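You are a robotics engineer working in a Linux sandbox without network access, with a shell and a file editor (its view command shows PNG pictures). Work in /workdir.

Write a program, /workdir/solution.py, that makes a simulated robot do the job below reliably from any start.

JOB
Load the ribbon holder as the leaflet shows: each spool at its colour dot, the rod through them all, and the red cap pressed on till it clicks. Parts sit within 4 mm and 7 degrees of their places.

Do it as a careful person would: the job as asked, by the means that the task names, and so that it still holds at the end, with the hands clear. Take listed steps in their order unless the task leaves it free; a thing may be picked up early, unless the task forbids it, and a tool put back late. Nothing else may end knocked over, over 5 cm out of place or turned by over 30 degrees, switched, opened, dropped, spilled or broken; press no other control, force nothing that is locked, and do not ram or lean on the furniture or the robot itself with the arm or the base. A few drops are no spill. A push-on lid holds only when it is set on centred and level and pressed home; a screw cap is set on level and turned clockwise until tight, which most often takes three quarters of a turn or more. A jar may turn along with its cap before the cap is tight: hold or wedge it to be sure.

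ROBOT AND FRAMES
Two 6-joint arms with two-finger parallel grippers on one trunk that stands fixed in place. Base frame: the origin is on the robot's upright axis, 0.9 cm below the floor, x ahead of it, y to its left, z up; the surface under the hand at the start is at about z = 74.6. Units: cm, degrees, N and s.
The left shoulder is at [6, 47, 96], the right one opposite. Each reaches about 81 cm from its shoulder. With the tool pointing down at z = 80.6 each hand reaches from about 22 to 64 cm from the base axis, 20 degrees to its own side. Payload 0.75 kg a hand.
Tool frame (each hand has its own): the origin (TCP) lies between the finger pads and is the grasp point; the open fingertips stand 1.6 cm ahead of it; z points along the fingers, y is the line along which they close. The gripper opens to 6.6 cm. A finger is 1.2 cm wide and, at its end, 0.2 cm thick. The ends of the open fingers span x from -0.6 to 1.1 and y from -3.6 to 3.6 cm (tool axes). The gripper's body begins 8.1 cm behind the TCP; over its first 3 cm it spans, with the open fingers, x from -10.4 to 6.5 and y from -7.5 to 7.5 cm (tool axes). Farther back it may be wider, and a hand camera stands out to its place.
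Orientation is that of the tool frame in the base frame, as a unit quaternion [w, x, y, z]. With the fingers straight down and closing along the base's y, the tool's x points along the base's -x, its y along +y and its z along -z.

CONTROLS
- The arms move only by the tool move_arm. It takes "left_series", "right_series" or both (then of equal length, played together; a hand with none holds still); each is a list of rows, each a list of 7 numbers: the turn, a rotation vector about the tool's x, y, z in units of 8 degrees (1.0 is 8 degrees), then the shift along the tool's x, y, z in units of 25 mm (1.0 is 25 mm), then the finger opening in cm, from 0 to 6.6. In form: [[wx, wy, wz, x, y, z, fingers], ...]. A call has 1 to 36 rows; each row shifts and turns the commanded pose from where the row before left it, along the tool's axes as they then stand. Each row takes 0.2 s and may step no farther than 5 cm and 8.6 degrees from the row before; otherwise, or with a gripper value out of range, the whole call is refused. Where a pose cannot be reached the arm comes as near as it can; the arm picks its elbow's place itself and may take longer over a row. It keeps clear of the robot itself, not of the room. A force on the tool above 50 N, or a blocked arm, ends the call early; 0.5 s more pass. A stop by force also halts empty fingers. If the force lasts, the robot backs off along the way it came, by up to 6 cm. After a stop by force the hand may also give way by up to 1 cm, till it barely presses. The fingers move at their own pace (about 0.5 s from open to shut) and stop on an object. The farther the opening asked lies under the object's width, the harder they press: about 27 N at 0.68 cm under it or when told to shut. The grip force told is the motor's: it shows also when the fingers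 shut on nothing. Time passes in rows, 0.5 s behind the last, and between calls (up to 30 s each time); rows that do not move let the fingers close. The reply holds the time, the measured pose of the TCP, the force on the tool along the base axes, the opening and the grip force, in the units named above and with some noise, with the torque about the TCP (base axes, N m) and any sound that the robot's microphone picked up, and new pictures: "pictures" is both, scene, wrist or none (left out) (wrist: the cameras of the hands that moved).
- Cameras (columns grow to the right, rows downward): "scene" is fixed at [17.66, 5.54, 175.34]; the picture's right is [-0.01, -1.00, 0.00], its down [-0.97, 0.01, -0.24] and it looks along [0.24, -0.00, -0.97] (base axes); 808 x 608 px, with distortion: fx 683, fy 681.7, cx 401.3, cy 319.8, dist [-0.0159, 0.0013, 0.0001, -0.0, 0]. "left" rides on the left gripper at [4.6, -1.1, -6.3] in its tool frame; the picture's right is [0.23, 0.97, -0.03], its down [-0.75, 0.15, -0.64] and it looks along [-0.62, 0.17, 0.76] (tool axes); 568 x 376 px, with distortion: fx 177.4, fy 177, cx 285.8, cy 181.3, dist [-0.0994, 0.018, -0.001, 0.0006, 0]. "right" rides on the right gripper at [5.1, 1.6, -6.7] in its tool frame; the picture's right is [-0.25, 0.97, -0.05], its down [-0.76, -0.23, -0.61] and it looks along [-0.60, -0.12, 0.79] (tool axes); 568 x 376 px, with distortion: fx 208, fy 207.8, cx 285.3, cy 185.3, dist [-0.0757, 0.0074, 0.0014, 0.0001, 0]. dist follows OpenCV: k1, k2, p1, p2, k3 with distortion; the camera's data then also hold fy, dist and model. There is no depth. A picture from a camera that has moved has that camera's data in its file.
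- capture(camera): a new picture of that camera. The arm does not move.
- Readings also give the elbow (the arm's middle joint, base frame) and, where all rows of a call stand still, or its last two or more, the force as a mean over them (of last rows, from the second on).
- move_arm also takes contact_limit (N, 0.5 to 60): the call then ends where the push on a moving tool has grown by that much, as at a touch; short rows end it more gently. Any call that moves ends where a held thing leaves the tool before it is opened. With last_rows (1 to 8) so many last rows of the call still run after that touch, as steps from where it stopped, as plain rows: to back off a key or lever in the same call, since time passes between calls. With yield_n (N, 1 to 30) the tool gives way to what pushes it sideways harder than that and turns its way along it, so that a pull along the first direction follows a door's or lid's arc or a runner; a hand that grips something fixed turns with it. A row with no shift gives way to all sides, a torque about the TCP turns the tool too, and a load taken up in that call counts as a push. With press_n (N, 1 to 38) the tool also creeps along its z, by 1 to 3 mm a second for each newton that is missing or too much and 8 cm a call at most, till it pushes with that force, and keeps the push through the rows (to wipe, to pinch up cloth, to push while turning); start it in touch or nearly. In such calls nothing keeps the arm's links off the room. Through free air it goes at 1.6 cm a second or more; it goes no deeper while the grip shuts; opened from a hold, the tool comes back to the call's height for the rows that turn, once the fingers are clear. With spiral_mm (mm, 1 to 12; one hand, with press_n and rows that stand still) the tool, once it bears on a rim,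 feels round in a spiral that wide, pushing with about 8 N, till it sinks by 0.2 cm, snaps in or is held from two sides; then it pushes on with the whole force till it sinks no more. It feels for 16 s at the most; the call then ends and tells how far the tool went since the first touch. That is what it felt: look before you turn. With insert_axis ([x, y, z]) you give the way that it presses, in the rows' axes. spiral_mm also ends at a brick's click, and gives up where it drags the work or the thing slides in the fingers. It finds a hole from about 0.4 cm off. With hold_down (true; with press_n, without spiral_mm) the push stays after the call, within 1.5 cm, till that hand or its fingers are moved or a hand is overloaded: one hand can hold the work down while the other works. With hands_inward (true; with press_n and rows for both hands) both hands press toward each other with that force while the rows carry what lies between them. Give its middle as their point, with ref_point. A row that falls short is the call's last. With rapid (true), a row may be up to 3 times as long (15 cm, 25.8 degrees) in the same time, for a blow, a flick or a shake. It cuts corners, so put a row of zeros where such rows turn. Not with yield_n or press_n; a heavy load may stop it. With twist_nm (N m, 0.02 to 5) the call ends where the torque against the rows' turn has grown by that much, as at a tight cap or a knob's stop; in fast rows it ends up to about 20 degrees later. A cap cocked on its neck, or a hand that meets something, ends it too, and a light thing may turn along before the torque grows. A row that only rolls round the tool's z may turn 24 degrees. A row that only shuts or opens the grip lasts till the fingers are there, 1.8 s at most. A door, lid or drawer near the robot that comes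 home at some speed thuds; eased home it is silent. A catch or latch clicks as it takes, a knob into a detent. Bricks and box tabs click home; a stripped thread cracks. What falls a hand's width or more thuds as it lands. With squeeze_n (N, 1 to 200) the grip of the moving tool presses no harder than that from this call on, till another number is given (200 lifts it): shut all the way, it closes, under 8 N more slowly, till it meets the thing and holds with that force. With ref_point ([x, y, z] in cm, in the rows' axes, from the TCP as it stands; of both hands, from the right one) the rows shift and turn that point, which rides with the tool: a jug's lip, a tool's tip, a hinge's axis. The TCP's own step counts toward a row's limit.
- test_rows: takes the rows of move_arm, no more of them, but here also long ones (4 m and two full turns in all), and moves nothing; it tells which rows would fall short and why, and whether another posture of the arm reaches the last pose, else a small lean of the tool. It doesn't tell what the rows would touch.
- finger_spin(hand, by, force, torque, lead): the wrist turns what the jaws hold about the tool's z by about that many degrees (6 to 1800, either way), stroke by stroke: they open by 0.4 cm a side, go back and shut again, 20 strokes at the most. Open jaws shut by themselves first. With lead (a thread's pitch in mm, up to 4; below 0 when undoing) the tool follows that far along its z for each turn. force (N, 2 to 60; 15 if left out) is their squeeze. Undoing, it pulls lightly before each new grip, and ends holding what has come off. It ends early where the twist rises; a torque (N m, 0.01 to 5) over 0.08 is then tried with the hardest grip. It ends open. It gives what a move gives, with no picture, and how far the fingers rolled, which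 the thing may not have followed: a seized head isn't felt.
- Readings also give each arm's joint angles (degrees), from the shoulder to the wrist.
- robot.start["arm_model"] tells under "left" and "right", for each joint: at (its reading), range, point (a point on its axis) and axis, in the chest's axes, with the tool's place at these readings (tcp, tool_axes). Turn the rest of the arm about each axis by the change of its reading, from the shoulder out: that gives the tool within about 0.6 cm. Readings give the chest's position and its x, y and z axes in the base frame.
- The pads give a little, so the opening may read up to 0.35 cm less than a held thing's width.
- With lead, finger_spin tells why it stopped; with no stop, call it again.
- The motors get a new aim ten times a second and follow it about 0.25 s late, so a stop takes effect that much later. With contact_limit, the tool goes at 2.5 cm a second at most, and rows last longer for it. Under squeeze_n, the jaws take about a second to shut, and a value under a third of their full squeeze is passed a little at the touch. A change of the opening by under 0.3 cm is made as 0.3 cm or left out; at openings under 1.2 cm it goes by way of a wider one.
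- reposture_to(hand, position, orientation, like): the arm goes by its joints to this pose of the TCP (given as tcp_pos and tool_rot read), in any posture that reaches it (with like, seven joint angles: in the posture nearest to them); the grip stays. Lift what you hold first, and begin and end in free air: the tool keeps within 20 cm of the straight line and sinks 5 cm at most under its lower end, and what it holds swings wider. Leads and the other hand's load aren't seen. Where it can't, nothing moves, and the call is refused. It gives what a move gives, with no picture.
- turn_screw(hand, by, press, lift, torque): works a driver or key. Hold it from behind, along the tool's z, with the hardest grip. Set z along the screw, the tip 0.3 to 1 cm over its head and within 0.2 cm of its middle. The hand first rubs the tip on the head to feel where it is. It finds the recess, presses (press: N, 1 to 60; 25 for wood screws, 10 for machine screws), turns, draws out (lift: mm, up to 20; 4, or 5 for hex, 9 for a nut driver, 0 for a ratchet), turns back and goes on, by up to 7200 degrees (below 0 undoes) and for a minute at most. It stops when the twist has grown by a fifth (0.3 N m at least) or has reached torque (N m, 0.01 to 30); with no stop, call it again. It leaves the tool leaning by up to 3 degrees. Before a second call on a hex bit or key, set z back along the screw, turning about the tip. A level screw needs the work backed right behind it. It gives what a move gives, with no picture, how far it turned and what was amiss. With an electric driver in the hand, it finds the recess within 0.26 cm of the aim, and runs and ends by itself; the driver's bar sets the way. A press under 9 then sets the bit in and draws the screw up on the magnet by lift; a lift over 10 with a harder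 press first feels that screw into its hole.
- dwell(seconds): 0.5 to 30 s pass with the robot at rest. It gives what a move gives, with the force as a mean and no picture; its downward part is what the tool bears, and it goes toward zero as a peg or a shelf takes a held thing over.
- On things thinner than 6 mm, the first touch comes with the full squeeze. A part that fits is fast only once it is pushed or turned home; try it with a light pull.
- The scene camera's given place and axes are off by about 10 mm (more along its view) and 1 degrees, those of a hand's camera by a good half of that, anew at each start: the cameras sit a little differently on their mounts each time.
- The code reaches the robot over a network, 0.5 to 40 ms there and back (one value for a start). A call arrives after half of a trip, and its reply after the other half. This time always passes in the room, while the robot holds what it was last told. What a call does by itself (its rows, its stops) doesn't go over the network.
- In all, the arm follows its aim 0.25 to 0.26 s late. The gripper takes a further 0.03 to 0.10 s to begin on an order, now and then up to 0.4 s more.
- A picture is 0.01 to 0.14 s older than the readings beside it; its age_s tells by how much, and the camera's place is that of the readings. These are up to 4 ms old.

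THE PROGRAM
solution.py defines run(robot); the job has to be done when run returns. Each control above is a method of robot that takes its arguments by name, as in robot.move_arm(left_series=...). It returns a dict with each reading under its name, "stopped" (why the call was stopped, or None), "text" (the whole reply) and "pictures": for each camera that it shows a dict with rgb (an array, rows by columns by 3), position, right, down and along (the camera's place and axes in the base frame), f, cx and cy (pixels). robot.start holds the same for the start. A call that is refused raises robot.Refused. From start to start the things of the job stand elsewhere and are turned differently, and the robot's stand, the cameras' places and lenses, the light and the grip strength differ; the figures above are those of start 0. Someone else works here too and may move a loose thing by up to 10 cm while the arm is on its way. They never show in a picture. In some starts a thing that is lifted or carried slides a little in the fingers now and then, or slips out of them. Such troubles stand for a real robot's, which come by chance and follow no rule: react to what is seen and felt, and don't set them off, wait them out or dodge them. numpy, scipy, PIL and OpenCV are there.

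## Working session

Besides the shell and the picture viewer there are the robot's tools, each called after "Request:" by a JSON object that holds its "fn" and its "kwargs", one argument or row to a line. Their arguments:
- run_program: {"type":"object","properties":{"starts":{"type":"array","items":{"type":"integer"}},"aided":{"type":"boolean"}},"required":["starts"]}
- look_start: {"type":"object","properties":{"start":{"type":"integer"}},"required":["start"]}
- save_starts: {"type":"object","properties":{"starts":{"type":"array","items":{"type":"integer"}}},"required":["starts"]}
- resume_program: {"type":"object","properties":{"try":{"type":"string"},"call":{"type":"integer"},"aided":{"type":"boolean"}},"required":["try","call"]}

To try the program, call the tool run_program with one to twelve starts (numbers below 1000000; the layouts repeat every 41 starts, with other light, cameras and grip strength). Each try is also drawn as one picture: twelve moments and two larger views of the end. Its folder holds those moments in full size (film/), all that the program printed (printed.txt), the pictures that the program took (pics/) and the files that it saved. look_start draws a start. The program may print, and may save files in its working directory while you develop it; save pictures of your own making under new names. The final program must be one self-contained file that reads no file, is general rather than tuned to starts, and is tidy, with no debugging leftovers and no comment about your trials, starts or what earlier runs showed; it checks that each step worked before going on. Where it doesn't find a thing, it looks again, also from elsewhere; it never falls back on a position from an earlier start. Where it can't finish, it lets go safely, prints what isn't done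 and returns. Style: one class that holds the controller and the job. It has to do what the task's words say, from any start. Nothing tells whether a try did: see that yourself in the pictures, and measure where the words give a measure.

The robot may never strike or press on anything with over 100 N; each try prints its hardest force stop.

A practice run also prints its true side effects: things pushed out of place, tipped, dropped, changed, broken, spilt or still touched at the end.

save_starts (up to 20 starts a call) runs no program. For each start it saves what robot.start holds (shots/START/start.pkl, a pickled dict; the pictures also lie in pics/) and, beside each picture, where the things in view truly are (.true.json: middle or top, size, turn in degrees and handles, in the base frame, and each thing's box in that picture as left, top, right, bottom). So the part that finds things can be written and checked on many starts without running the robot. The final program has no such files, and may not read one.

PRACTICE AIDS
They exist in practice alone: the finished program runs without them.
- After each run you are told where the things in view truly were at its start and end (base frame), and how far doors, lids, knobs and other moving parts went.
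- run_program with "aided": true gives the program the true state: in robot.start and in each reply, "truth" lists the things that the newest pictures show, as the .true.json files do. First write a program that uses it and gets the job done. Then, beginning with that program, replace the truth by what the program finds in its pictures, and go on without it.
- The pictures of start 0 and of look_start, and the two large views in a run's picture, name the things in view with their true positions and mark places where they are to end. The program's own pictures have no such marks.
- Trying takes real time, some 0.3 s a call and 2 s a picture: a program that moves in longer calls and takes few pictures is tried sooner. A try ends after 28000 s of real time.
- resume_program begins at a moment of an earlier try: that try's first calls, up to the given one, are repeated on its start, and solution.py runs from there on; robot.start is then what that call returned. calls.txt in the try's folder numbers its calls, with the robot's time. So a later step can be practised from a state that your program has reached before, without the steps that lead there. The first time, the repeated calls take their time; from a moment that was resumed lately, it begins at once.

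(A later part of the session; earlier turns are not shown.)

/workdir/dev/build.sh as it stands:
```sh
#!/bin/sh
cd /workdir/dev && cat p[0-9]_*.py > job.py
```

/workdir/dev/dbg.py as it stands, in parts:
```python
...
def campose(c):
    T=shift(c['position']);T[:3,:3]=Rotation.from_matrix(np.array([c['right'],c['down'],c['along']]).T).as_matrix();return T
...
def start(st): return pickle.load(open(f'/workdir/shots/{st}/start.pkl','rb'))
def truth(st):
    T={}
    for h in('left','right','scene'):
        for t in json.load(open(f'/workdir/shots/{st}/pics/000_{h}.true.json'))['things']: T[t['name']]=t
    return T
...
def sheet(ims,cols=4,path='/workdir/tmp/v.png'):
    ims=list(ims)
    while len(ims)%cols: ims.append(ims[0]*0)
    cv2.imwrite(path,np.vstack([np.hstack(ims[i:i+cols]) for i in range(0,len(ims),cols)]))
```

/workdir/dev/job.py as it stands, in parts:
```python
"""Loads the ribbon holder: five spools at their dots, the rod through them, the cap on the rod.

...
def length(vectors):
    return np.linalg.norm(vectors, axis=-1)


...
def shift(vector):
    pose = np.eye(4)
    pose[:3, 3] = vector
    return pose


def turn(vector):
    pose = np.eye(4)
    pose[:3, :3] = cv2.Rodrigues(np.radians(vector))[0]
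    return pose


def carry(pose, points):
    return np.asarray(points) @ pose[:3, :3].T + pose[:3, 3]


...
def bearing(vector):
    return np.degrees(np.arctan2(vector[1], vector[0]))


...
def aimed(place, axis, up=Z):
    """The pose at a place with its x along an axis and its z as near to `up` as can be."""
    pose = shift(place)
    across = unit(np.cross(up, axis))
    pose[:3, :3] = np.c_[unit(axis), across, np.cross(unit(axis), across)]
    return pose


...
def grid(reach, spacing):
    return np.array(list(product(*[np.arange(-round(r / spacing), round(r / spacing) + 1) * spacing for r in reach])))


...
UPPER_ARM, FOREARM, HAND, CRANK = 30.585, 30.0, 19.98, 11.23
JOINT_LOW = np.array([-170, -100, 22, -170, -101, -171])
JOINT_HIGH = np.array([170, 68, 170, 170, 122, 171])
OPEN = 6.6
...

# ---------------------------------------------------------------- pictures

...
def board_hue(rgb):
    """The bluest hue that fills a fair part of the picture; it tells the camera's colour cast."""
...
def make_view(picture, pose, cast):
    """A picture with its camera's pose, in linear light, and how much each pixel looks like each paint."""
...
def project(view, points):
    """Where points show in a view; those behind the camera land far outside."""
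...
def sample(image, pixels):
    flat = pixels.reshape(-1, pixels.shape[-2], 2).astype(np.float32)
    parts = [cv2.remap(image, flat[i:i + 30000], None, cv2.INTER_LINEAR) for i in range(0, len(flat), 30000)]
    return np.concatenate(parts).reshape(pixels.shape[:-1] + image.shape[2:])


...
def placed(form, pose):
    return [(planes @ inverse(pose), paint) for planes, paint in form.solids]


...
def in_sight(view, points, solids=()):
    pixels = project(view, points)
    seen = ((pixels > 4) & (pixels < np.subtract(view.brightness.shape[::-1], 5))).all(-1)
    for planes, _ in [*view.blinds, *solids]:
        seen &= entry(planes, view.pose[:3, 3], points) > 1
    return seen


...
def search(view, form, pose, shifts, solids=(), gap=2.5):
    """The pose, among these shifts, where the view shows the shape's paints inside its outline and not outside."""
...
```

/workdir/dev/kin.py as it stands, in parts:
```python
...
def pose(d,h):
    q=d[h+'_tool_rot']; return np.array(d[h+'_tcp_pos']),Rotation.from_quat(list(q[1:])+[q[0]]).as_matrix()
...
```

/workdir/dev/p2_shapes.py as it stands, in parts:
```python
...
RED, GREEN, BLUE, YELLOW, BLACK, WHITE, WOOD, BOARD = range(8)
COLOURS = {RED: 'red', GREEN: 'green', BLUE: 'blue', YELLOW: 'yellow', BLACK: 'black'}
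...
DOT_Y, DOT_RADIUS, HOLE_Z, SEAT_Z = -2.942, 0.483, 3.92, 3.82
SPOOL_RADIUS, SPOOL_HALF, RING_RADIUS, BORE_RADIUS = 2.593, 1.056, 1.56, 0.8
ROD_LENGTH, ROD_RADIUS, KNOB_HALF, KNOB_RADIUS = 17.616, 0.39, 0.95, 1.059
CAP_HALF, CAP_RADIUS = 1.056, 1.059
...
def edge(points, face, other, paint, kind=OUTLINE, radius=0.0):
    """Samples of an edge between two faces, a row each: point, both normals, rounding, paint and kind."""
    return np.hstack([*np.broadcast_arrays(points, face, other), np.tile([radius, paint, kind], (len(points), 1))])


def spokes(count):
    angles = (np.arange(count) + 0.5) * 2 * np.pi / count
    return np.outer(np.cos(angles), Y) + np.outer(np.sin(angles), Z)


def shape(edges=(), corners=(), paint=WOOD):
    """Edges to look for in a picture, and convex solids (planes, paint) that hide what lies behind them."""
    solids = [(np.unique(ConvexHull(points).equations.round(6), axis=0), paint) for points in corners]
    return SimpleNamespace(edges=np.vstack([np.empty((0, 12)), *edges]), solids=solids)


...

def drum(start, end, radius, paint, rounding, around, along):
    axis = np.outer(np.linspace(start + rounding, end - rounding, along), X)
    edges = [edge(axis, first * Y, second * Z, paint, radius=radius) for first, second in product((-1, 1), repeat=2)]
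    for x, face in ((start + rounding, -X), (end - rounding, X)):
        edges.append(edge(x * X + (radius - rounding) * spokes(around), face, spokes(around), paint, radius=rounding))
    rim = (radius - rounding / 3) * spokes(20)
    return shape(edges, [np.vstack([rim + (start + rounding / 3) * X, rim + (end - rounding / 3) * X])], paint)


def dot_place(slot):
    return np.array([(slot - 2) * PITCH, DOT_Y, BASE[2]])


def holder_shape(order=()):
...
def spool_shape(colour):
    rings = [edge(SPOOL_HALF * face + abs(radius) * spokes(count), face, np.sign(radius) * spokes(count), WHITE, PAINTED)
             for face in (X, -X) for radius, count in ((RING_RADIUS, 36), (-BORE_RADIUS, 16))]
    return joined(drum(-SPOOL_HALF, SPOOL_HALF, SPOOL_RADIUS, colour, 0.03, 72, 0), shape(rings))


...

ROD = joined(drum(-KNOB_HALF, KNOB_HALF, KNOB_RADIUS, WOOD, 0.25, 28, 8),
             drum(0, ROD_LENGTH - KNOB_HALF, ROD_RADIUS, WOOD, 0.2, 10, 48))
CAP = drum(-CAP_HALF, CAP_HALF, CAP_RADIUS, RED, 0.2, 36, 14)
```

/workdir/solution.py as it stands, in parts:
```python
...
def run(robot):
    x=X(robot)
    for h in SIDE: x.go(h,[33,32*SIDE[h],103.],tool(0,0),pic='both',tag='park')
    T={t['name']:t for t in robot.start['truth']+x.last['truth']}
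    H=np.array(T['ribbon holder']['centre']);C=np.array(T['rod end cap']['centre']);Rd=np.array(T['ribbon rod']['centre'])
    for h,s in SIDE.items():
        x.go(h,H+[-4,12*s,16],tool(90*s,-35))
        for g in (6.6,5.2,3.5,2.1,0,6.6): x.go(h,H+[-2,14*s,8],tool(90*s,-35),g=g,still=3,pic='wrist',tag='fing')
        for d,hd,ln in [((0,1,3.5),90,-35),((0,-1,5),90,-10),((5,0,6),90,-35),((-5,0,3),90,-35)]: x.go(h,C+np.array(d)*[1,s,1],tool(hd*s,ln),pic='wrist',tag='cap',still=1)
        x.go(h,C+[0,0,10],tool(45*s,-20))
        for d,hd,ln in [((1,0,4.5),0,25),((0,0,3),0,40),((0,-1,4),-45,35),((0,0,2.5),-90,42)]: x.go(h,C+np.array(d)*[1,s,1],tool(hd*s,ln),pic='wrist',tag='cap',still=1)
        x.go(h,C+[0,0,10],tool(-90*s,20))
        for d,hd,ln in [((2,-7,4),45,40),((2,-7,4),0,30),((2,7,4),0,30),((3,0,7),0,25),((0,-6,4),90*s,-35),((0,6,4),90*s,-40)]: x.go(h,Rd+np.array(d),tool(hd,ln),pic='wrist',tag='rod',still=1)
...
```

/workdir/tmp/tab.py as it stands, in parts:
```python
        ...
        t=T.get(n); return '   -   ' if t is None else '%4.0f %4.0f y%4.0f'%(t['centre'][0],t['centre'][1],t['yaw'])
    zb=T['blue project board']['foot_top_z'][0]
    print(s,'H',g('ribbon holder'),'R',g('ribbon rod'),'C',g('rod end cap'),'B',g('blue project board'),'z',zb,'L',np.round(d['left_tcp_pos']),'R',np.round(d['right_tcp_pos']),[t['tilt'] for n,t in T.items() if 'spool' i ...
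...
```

View /workdir/tmp/v.png

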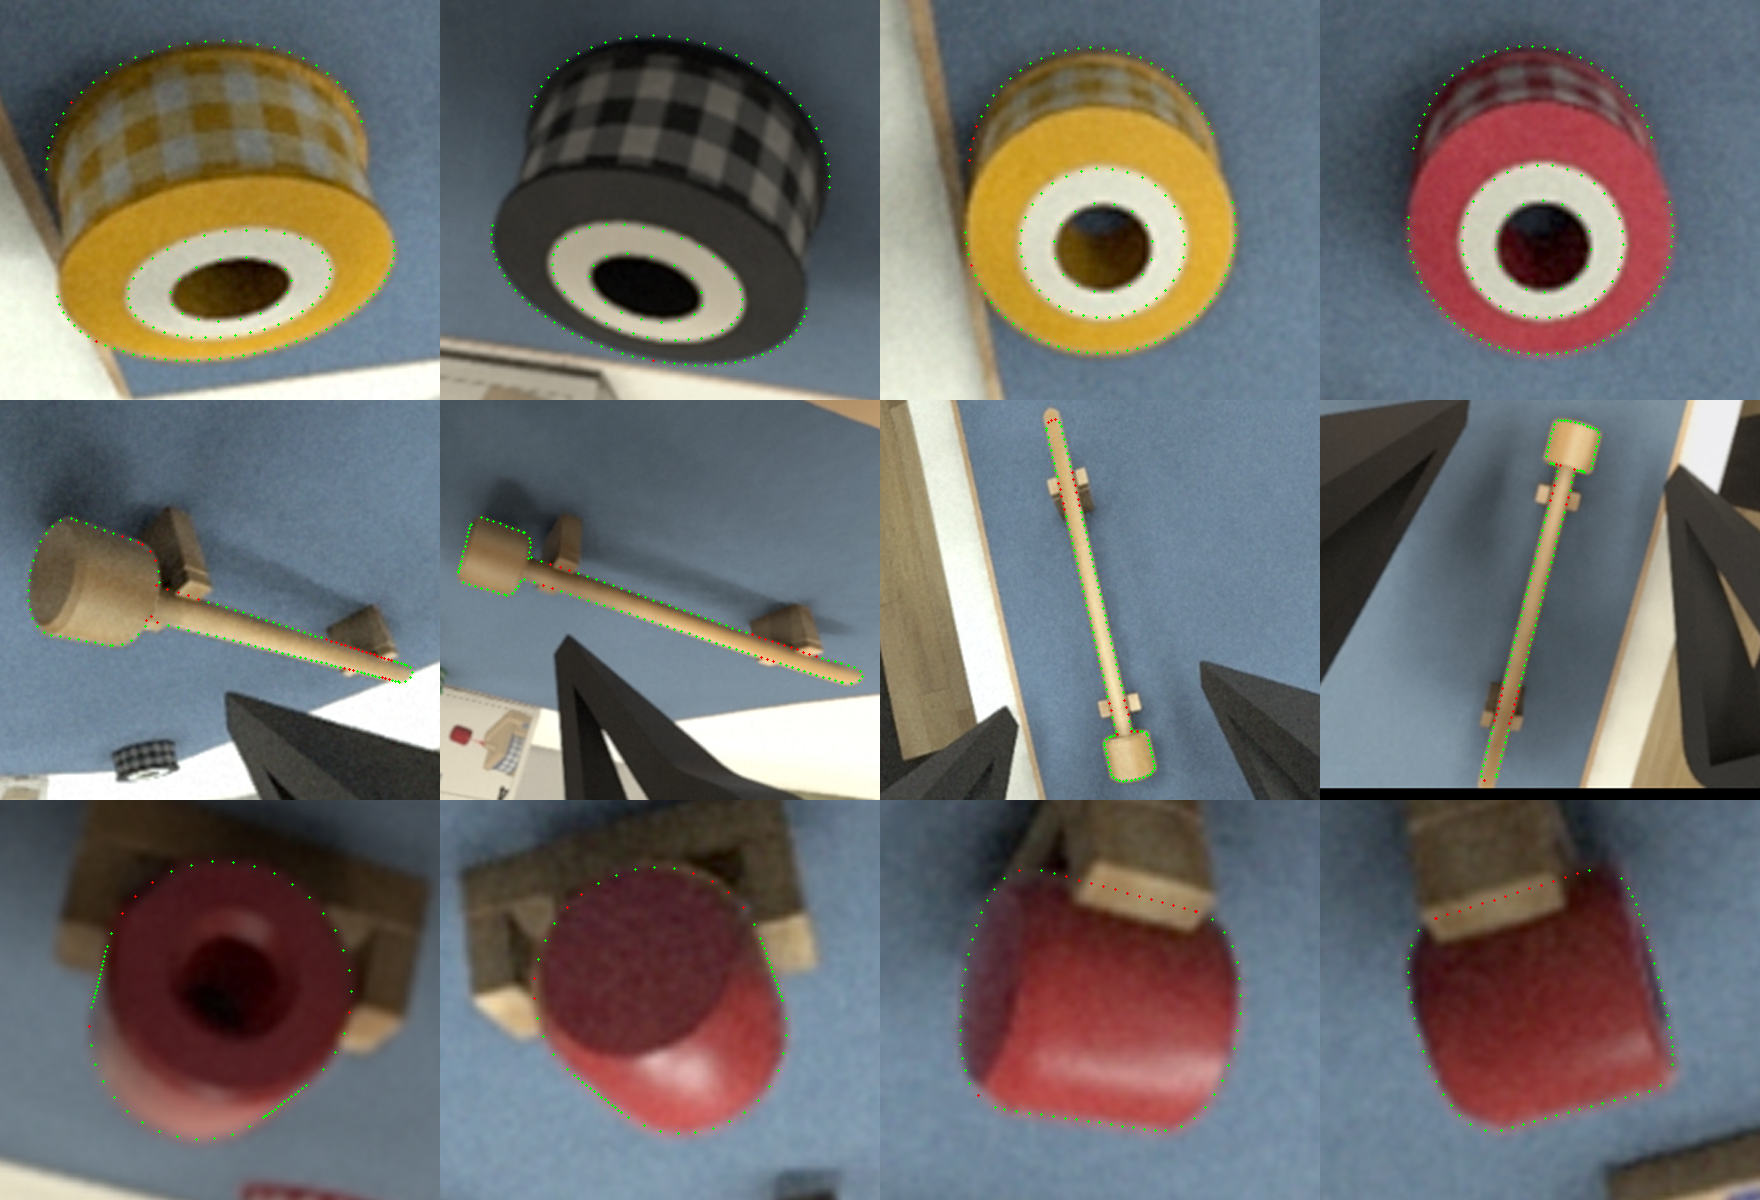

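```bash
cd /workdir && cat > tmp/t.py <<'E'
import sys;sys.path.insert(0,'dev')
from dbg import *
o=sorted(range(40),key=lambda s:-start(s)['pictures']['scene']['along'][2])
ims=[]
for st in o[:5]+[17]:
    d=start(st);c=d['pictures']['scene'];v=make_view(c,campose(c),board_hue(c['rgb']));im=(255*(c['rgb'][:,:,::-1]/255)**.7).astype(np.uint8).copy()
    for z,col in((89,(0,0,255)),):
        P=np.array([[17,58,z],[17,-58,z],[-10,-58,z],[-10,58,z],[17,58,z]])
        for a,b in zip(P,P[1:]):
            for u in project(v,np.linspace(a,b,60)): cv2.circle(im,tuple(u.astype(int).tolist()),1,col,-1)
    cv2.putText(im,f"{st} {c['position']}",(5,20),0,.6,(0,0,255),2);ims.append(im)
sheet(ims,2)
E
rm -f tmp/v.png; OMP_NUM_THREADS=1 python tmp/t.py
```

```text
(no output)
```

View /workdir/tmp/v.png

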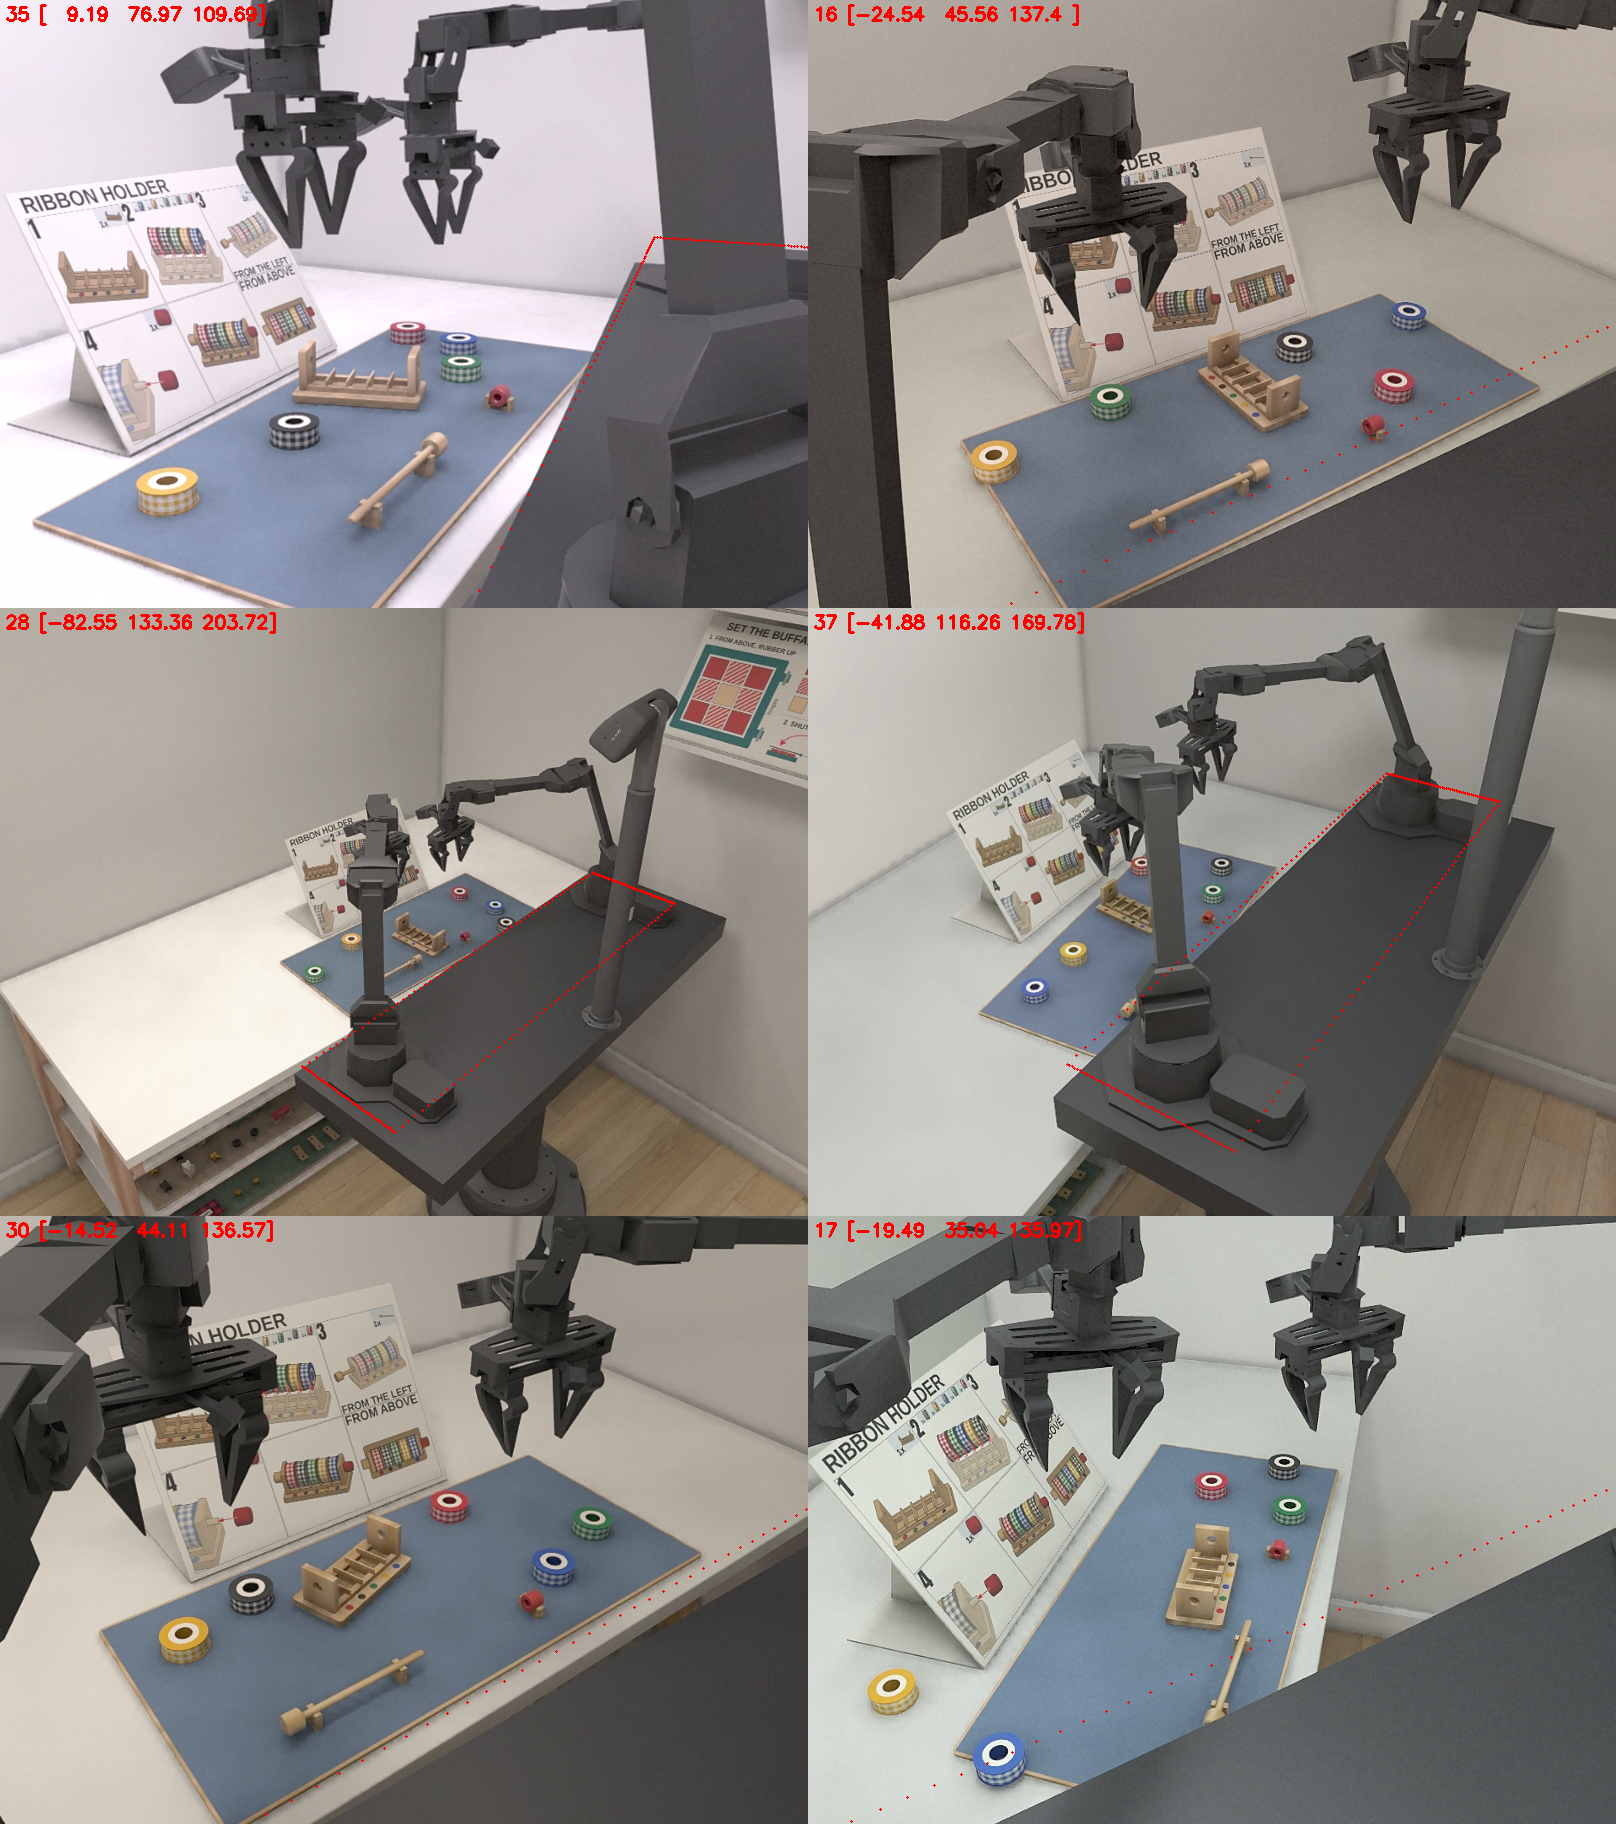

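```bash
cd /workdir
python - <<'E'
s=open('/workdir/dev/p2_shapes.py').read()
a=s.index('def drum(');b=s.index('def dot_place')
s=s[:a]+'''def drum(start, end, radius, paint, roundings, around, along):
    axis = np.outer(np.linspace(start + roundings[0], end - roundings[1], along), X)
    edges = [edge(axis, first * Y, second * Z, paint, radius=radius) for first, second in product((-1, 1), repeat=2)]
    corners = []
    for x, face, rounding in zip((start, end), (-X, X), roundings):
        rim = x * X + radius * spokes(around)
        edges.append(edge(rim - rounding * (face + spokes(around)), face, spokes(around), paint, radius=rounding))
        corners.append(x * X + radius * spokes(20) - rounding / 3 * (face + spokes(20)))
    return shape(edges, [np.vstack(corners)], paint)


def scaled(form, scale):
    return SimpleNamespace(edges=form.edges * np.r_[scale, np.ones(6), scale[1], 1, 1],
                           solids=[(planes / np.r_[scale, 1], paint) for planes, paint in form.solids])


'''+s[b:]
s=s.replace('2.593, 1.056, 1.56, 0.8','2.593, 1.06, 1.59, 0.957').replace('17.616, 0.39, 0.95, 1.059','17.63, 0.375, 1.0, 1.059')
s=s.replace('colour, 0.03, 72, 0)','colour, (0.03, 0.03), 72, 0)').replace('WOOD, 0.25, 28, 8)','WOOD, (0.3, 0.2), 28, 8)').replace('WOOD, 0.2, 10, 48)','WOOD, (0.1, 0.33), 10, 48)').replace('RED, 0.2, 36, 14)','RED, (0.1, 0.45), 36, 14)')
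open('/workdir/dev/p2_shapes.py','w').write(s)
s=open('/workdir/dev/p1_geom.py').read()
s=s.replace('[-170, -100, 22, -170, -101, -171]','[-168, -98, 22, -168, 14, -168]').replace('[170, 68, 170, 170, 122, 171]','[168, 68, 170, 168, 120, 168]')
open('/workdir/dev/p1_geom.py','w').write(s)
E
cat > dev/p4_spot.py <<'E'
# ---------------------------------------------------------------- first guesses, from plan views of the table

CELL = 0.25
GROUND = (grid((40, 75, 0), CELL) + 50 * X).reshape(round(80 / CELL) + 1, -1, 3)


def plan_view(view, height, solids=()):
    """The paint of each cell of a level plane as the view shows it; -1 where it is hidden."""
    points = GROUND + height * Z
    pixels = project(view, points)
    return np.where(in_sight(view, points, solids), np.argmax([sample(paint, pixels) for paint in view.paints], 0), -1)


def ring(inner, outer):
    radius = length(grid((outer, outer), CELL))
    return ((radius >= inner) & (radius <= outer)).astype(np.uint8).reshape(round(np.sqrt(len(radius))), -1)


def cover(mask, inner, outer):
    """The share of a ring round each cell that a mask covers."""
    return cv2.filter2D(mask.astype(np.float32), -1, ring(inner, outer) / ring(inner, outer).sum())


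def cleaned(mask, gap, speck):
    closed = cv2.morphologyEx(mask.astype(np.uint8), cv2.MORPH_CLOSE, ring(0, gap))
    return cv2.morphologyEx(closed, cv2.MORPH_OPEN, ring(0, speck))


def patches(mask, plan):
    """The rectangles round a mask's patches, largest first, and how much of what borders each is the board."""
    found = []
    for contour in sorted(cv2.findContours(mask, cv2.RETR_EXTERNAL, cv2.CHAIN_APPROX_NONE)[0], key=cv2.contourArea)[:-13:-1]:
        corners = cv2.boxPoints(cv2.minAreaRect(GROUND[contour[:, 0, 1], contour[:, 0, 0], :2].astype(np.float32)))
        short, long = sorted(np.diff(corners[:3], axis=0), key=length)
        inside = cv2.drawContours(np.zeros_like(mask), [contour], 0, 1, -1)
        border = plan[(cv2.dilate(inside, ring(0, 1.5)) > cv2.dilate(inside, ring(0, 0.5))) & (plan >= 0)]
        found.append(SimpleNamespace(place=np.r_[corners.mean(0), 0], heading=bearing(long), long=length(long),
                                     short=length(short), on_board=(border == BOARD).sum() / max(len(border), 1)))
    return found


def best_search(view, form, guesses, shifts, solids=()):
    results = [search(view, form, guess, shifts, solids) for guess in guesses]
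    return max(results, key=lambda result: result[1])[0] if results else None


def spot_holder(view, form, heights):
    """The likeliest pose of the holder, with its foot at one of these heights."""
    eye, level = view.pose[:3, 3], np.mean(heights)
    plan = plan_view(view, level + 2)
    for patch in patches(cleaned(plan == WOOD, 0.75, 1.25), plan):
        if 9 < patch.long < 30 and patch.short < 18 and patch.on_board > 0.5:
            place = patch.place + level * Z
            depths = np.outer((np.array(heights) - level) / (level - eye[2]), place - eye)
            guesses = [shift(place) @ turn((patch.heading + twist) * Z) for twist in range(-15, 16, 5)]
            return best_search(view, form, guesses, (depths[:, None] + grid((1.6, 1.6, 0), 0.4)).reshape(-1, 3))
    return None


def spot_spool(view, colour, height, solids):
    """The likeliest pose of a spool that lies flat: a white ring on a disc of its colour."""
    plan = plan_view(view, height + SPOOL_HALF, solids)
    score = cover(plan == colour, 1.8, 2.4) * (cover(plan == WHITE, 1.05, 1.5) - cover(plan == WHITE, 0, 0.6))
    if score.max() < 0.2:
        return None
    return aimed(GROUND.reshape(-1, 3)[score.argmax()] + height * Z, Z, X)


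def spot_rod(view, form, height, solids):
    plan = plan_view(view, height, solids)
    guesses = [shift(patch.place + height * Z) @ turn((patch.heading + way + twist) * Z) @ shift((KNOB_HALF - ROD_LENGTH / 2) * X)
               for patch in patches(cleaned(plan == WOOD, 0.25, 0), plan)
               if 14 < patch.long < 22 and 1.2 < patch.short < 6 and patch.on_board > 0.6
               for way in (0, 180) for twist in np.arange(-6, 7, 1.5)]
    return best_search(view, form, guesses, grid((1.2, 1.2, 0), 0.2), solids)


def spot_cap(view, height, solids):
    """The place of a red patch of the cap's size."""
    plan = plan_view(view, height, solids)
    found = [patch for patch in patches(cleaned(plan == RED, 0.5, 0.25), plan) if patch.short > 1.2 and patch.long < 4.2]
    return max(found, key=lambda patch: patch.on_board).place + height * Z if found else None


E
dev/build.sh; cat > tmp/t.py <<'E'
import sys;sys.path.insert(0,'dev')
from dbg import *
import time
from collections import Counter
C=Counter();HF=holder_shape()
for st in range(0,40):
    d=start(st);T=truth(st);b=T['blue project board'];z=b['foot_top_z'][0]+.6
    B=shift([*b['centre'][:2],z])@turn(b['yaw']*Z)
    LF=placed(shape([],[[[s*24,y,h] for s in(-1,1) for y,h in((16,-1),(30,27),(38,27),(38,-1))]],WHITE),B)
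    for h in('left','right','scene'):
        c=d['pictures'][h];v=make_view(c,campose(c),board_hue(c['rgb']))
        def rep(n,p):
            if n not in T: return
            t=np.array(T[n]['centre']);vis=in_sight(v,t[None])[0]
            k='none' if p is None else 'ok' if length((p-t)[:2])<6 else 'WRONG'
            if k=='WRONG': print(st,h,n,p,t)
            if vis or k!='none': C[h=='scene',n.split()[-1],k]+=1
        for col,n in COLOURS.items():
            p=spot_spool(v,col,z+1.06,LF);rep(n+' ribbon spool',None if p is None else p[:3,3])
        p=spot_holder(v,HF,np.arange(66,85,1.5));rep('ribbon holder',None if p is None else p[:3,3])
        p=spot_rod(v,ROD,z+2.1,LF);rep('ribbon rod',None if p is None else carry(p,7.8*X))
        rep('rod end cap',spot_cap(v,z+1.6,LF))
print(sorted(C.items()))
E
time OMP_NUM_THREADS=1 python tmp/t.py
```

```text
0 left black ribbon spool [61.25 50.75 76.26] [ 35.4 -29.8  76.2]
0 scene black ribbon spool [42.   20.5  76.26] [ 35.4 -29.8  76.2]
1 right black ribbon spool [ 54.25 -49.25  81.86] [50.4 22.9 81.8]
1 scene ribbon holder [48.67 -1.53 75.  ] [46.  -8.8 83.7]
2 left black ribbon spool [53.   38.25 76.66] [ 60.  -28.3  76.7]
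3 left black ribbon spool [66.   40.75 70.06] [ 61.6 -13.6  70.1]
3 right black ribbon spool [ 69.   -64.5   70.06] [ 61.6 -13.6  70.1]
5 left black ribbon spool [62.25 48.5  71.56] [ 29.9 -32.5  71.2]
6 left black ribbon spool [67.5  53.5  82.46] [ 40.8 -21.5  82.5]
6 right ribbon holder [57.15 23.45 75.  ] [50.6 -2.3 84.4]
7 right ribbon holder [52.58 -9.65 72.  ] [43.1 -3.5 81.1]
8 right black ribbon spool [ 52.5  -46.75  78.16] [50.  29.1 78.2]
11 left black ribbon spool [66.25 48.25 71.36] [ 47.1 -35.2  71.3]
12 left black ribbon spool [72.5  69.25 74.26] [ 31.  -13.4  74.2]
13 left ribbon holder [50.84  5.72 75.  ] [46.8 -1.4 83.4]
13 right black ribbon spool [ 71.75 -59.25  81.56] [52.1 26.4 81.5]
15 right blue ribbon spool [ 48.25 -13.    73.66] [49.2 -6.9 73.6]
15 right black ribbon spool [ 55.   -73.75  73.66] [49.5 10.4 73.6]
15 right ribbon rod [ 38.72 -20.84  74.7 ] [28.3  3.2 74.7]
17 left green ribbon spool [ 49.5  -34.25  73.16] [ 53.1 -23.   73.1]
17 left black ribbon spool [ 61.25 -43.    73.16] [ 63.8 -29.8  73.1]
17 left ribbon holder [39.76 -8.26 75.  ] [44.8 -3.1 75.1]
17 left rod end cap [52.44 15.94 73.7 ] [ 45.6 -15.7  73.7]
18 left black ribbon spool [56.75 36.5  80.96] [ 64.4 -15.5  81. ]
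19 left black ribbon spool [59.   32.   76.56] [ 28.1 -28.9  76.4]
19 right black ribbon spool [ 58.5  -63.5   76.56] [ 28.1 -28.9  76.4]
23 left black ribbon spool [ 53.5  -28.75  74.96] [ 53.2 -36.1  74.8]
24 right black ribbon spool [ 54.25 -36.25  70.66] [38.  32.8 70.6]
26 left ribbon holder [18.93 -8.53 66.  ] [ 41.  -11.8  74. ]
27 right black ribbon spool [ 64.   -52.25  77.16] [54.5 22.9 77.1]
28 scene red ribbon spool [ 53.25 -39.    75.46] [ 46.8 -30.5  75.4]
28 scene green ribbon spool [54.75 22.25 75.46] [49.1 27.3 75.4]
28 scene blue ribbon spool [ 39.75 -40.    75.46] [ 33.9 -31.7  75.4]
28 scene black ribbon spool [ 31.   -34.25  75.46] [ 25.8 -26.3  75.4]
28 scene ribbon holder [ 44.83 -10.28  75.  ] [39.2 -3.9 77.5]
28 scene ribbon rod [38.03  2.69 76.5 ] [33.3 12.8 76.5]
30 left black ribbon spool [56.25 70.   75.36] [54.5 17.  75.3]
30 right black ribbon spool [ 59.5  -46.75  75.36] [54.5 17.  75.3]
31 left black ribbon spool [54.   63.75 80.46] [ 35.4 -20.4  80.5]
32 left black ribbon spool [59.   61.   71.26] [50.2 13.6 71.2]
33 left black ribbon spool [56.75 56.   71.46] [ 27.6 -27.2  71.4]
34 left black ribbon spool [56.25 34.   79.56] [ 35.3 -29.6  79.6]
35 right black ribbon spool [ 52.25 -35.75  75.46] [46.5  5.4 75.5]
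35 scene rod end cap [ 48.61 -29.88  76.  ] [ 28.3 -11.2  76.1]
36 left black ribbon spool [50.75 42.75 78.66] [ 58.2 -24.   78.6]
37 left black ribbon spool [74.5  62.   71.36] [ 39.5 -22.5  71.3]
38 left black ribbon spool [74.5  51.   72.06] [ 27.  -27.9  72. ]
[((False, 'cap', 'WRONG'), 1), ((False, 'cap', 'none'), 1), ((False, 'cap', 'ok'), 62), ((False, 'holder', 'WRONG'), 5), ((False, 'holder', 'none'), 10), ((False, 'holder', 'ok'), 62), ((False, 'rod', 'WRONG'), 1), ((False, 'rod', 'none'), 5), ((False, 'rod', 'ok'), 61), ((False, 'spool', 'WRONG'), 31), ((False, 'spool', 'none'), 71), ((False, 'spool', 'ok'), 234), ((True, 'cap', 'WRONG'), 1), ((True, 'cap', 'none'), 5), ((True, 'cap', 'ok'), 34), ((True, 'holder', 'WRONG'), 2), ((True, 'holder', 'none'), 4), ((True, 'holder', 'ok'), 34), ((True, 'rod', 'WRONG'), 1), ((True, 'rod', 'none'), 12), ((True, 'rod', 'ok'), 27), ((True, 'spool', 'WRONG'), 5), ((True, 'spool', 'none'), 34), ((True, 'spool', 'ok'), 160)]
real	1m22.548s
user	1m25.274s
sys	0m1.692s
```

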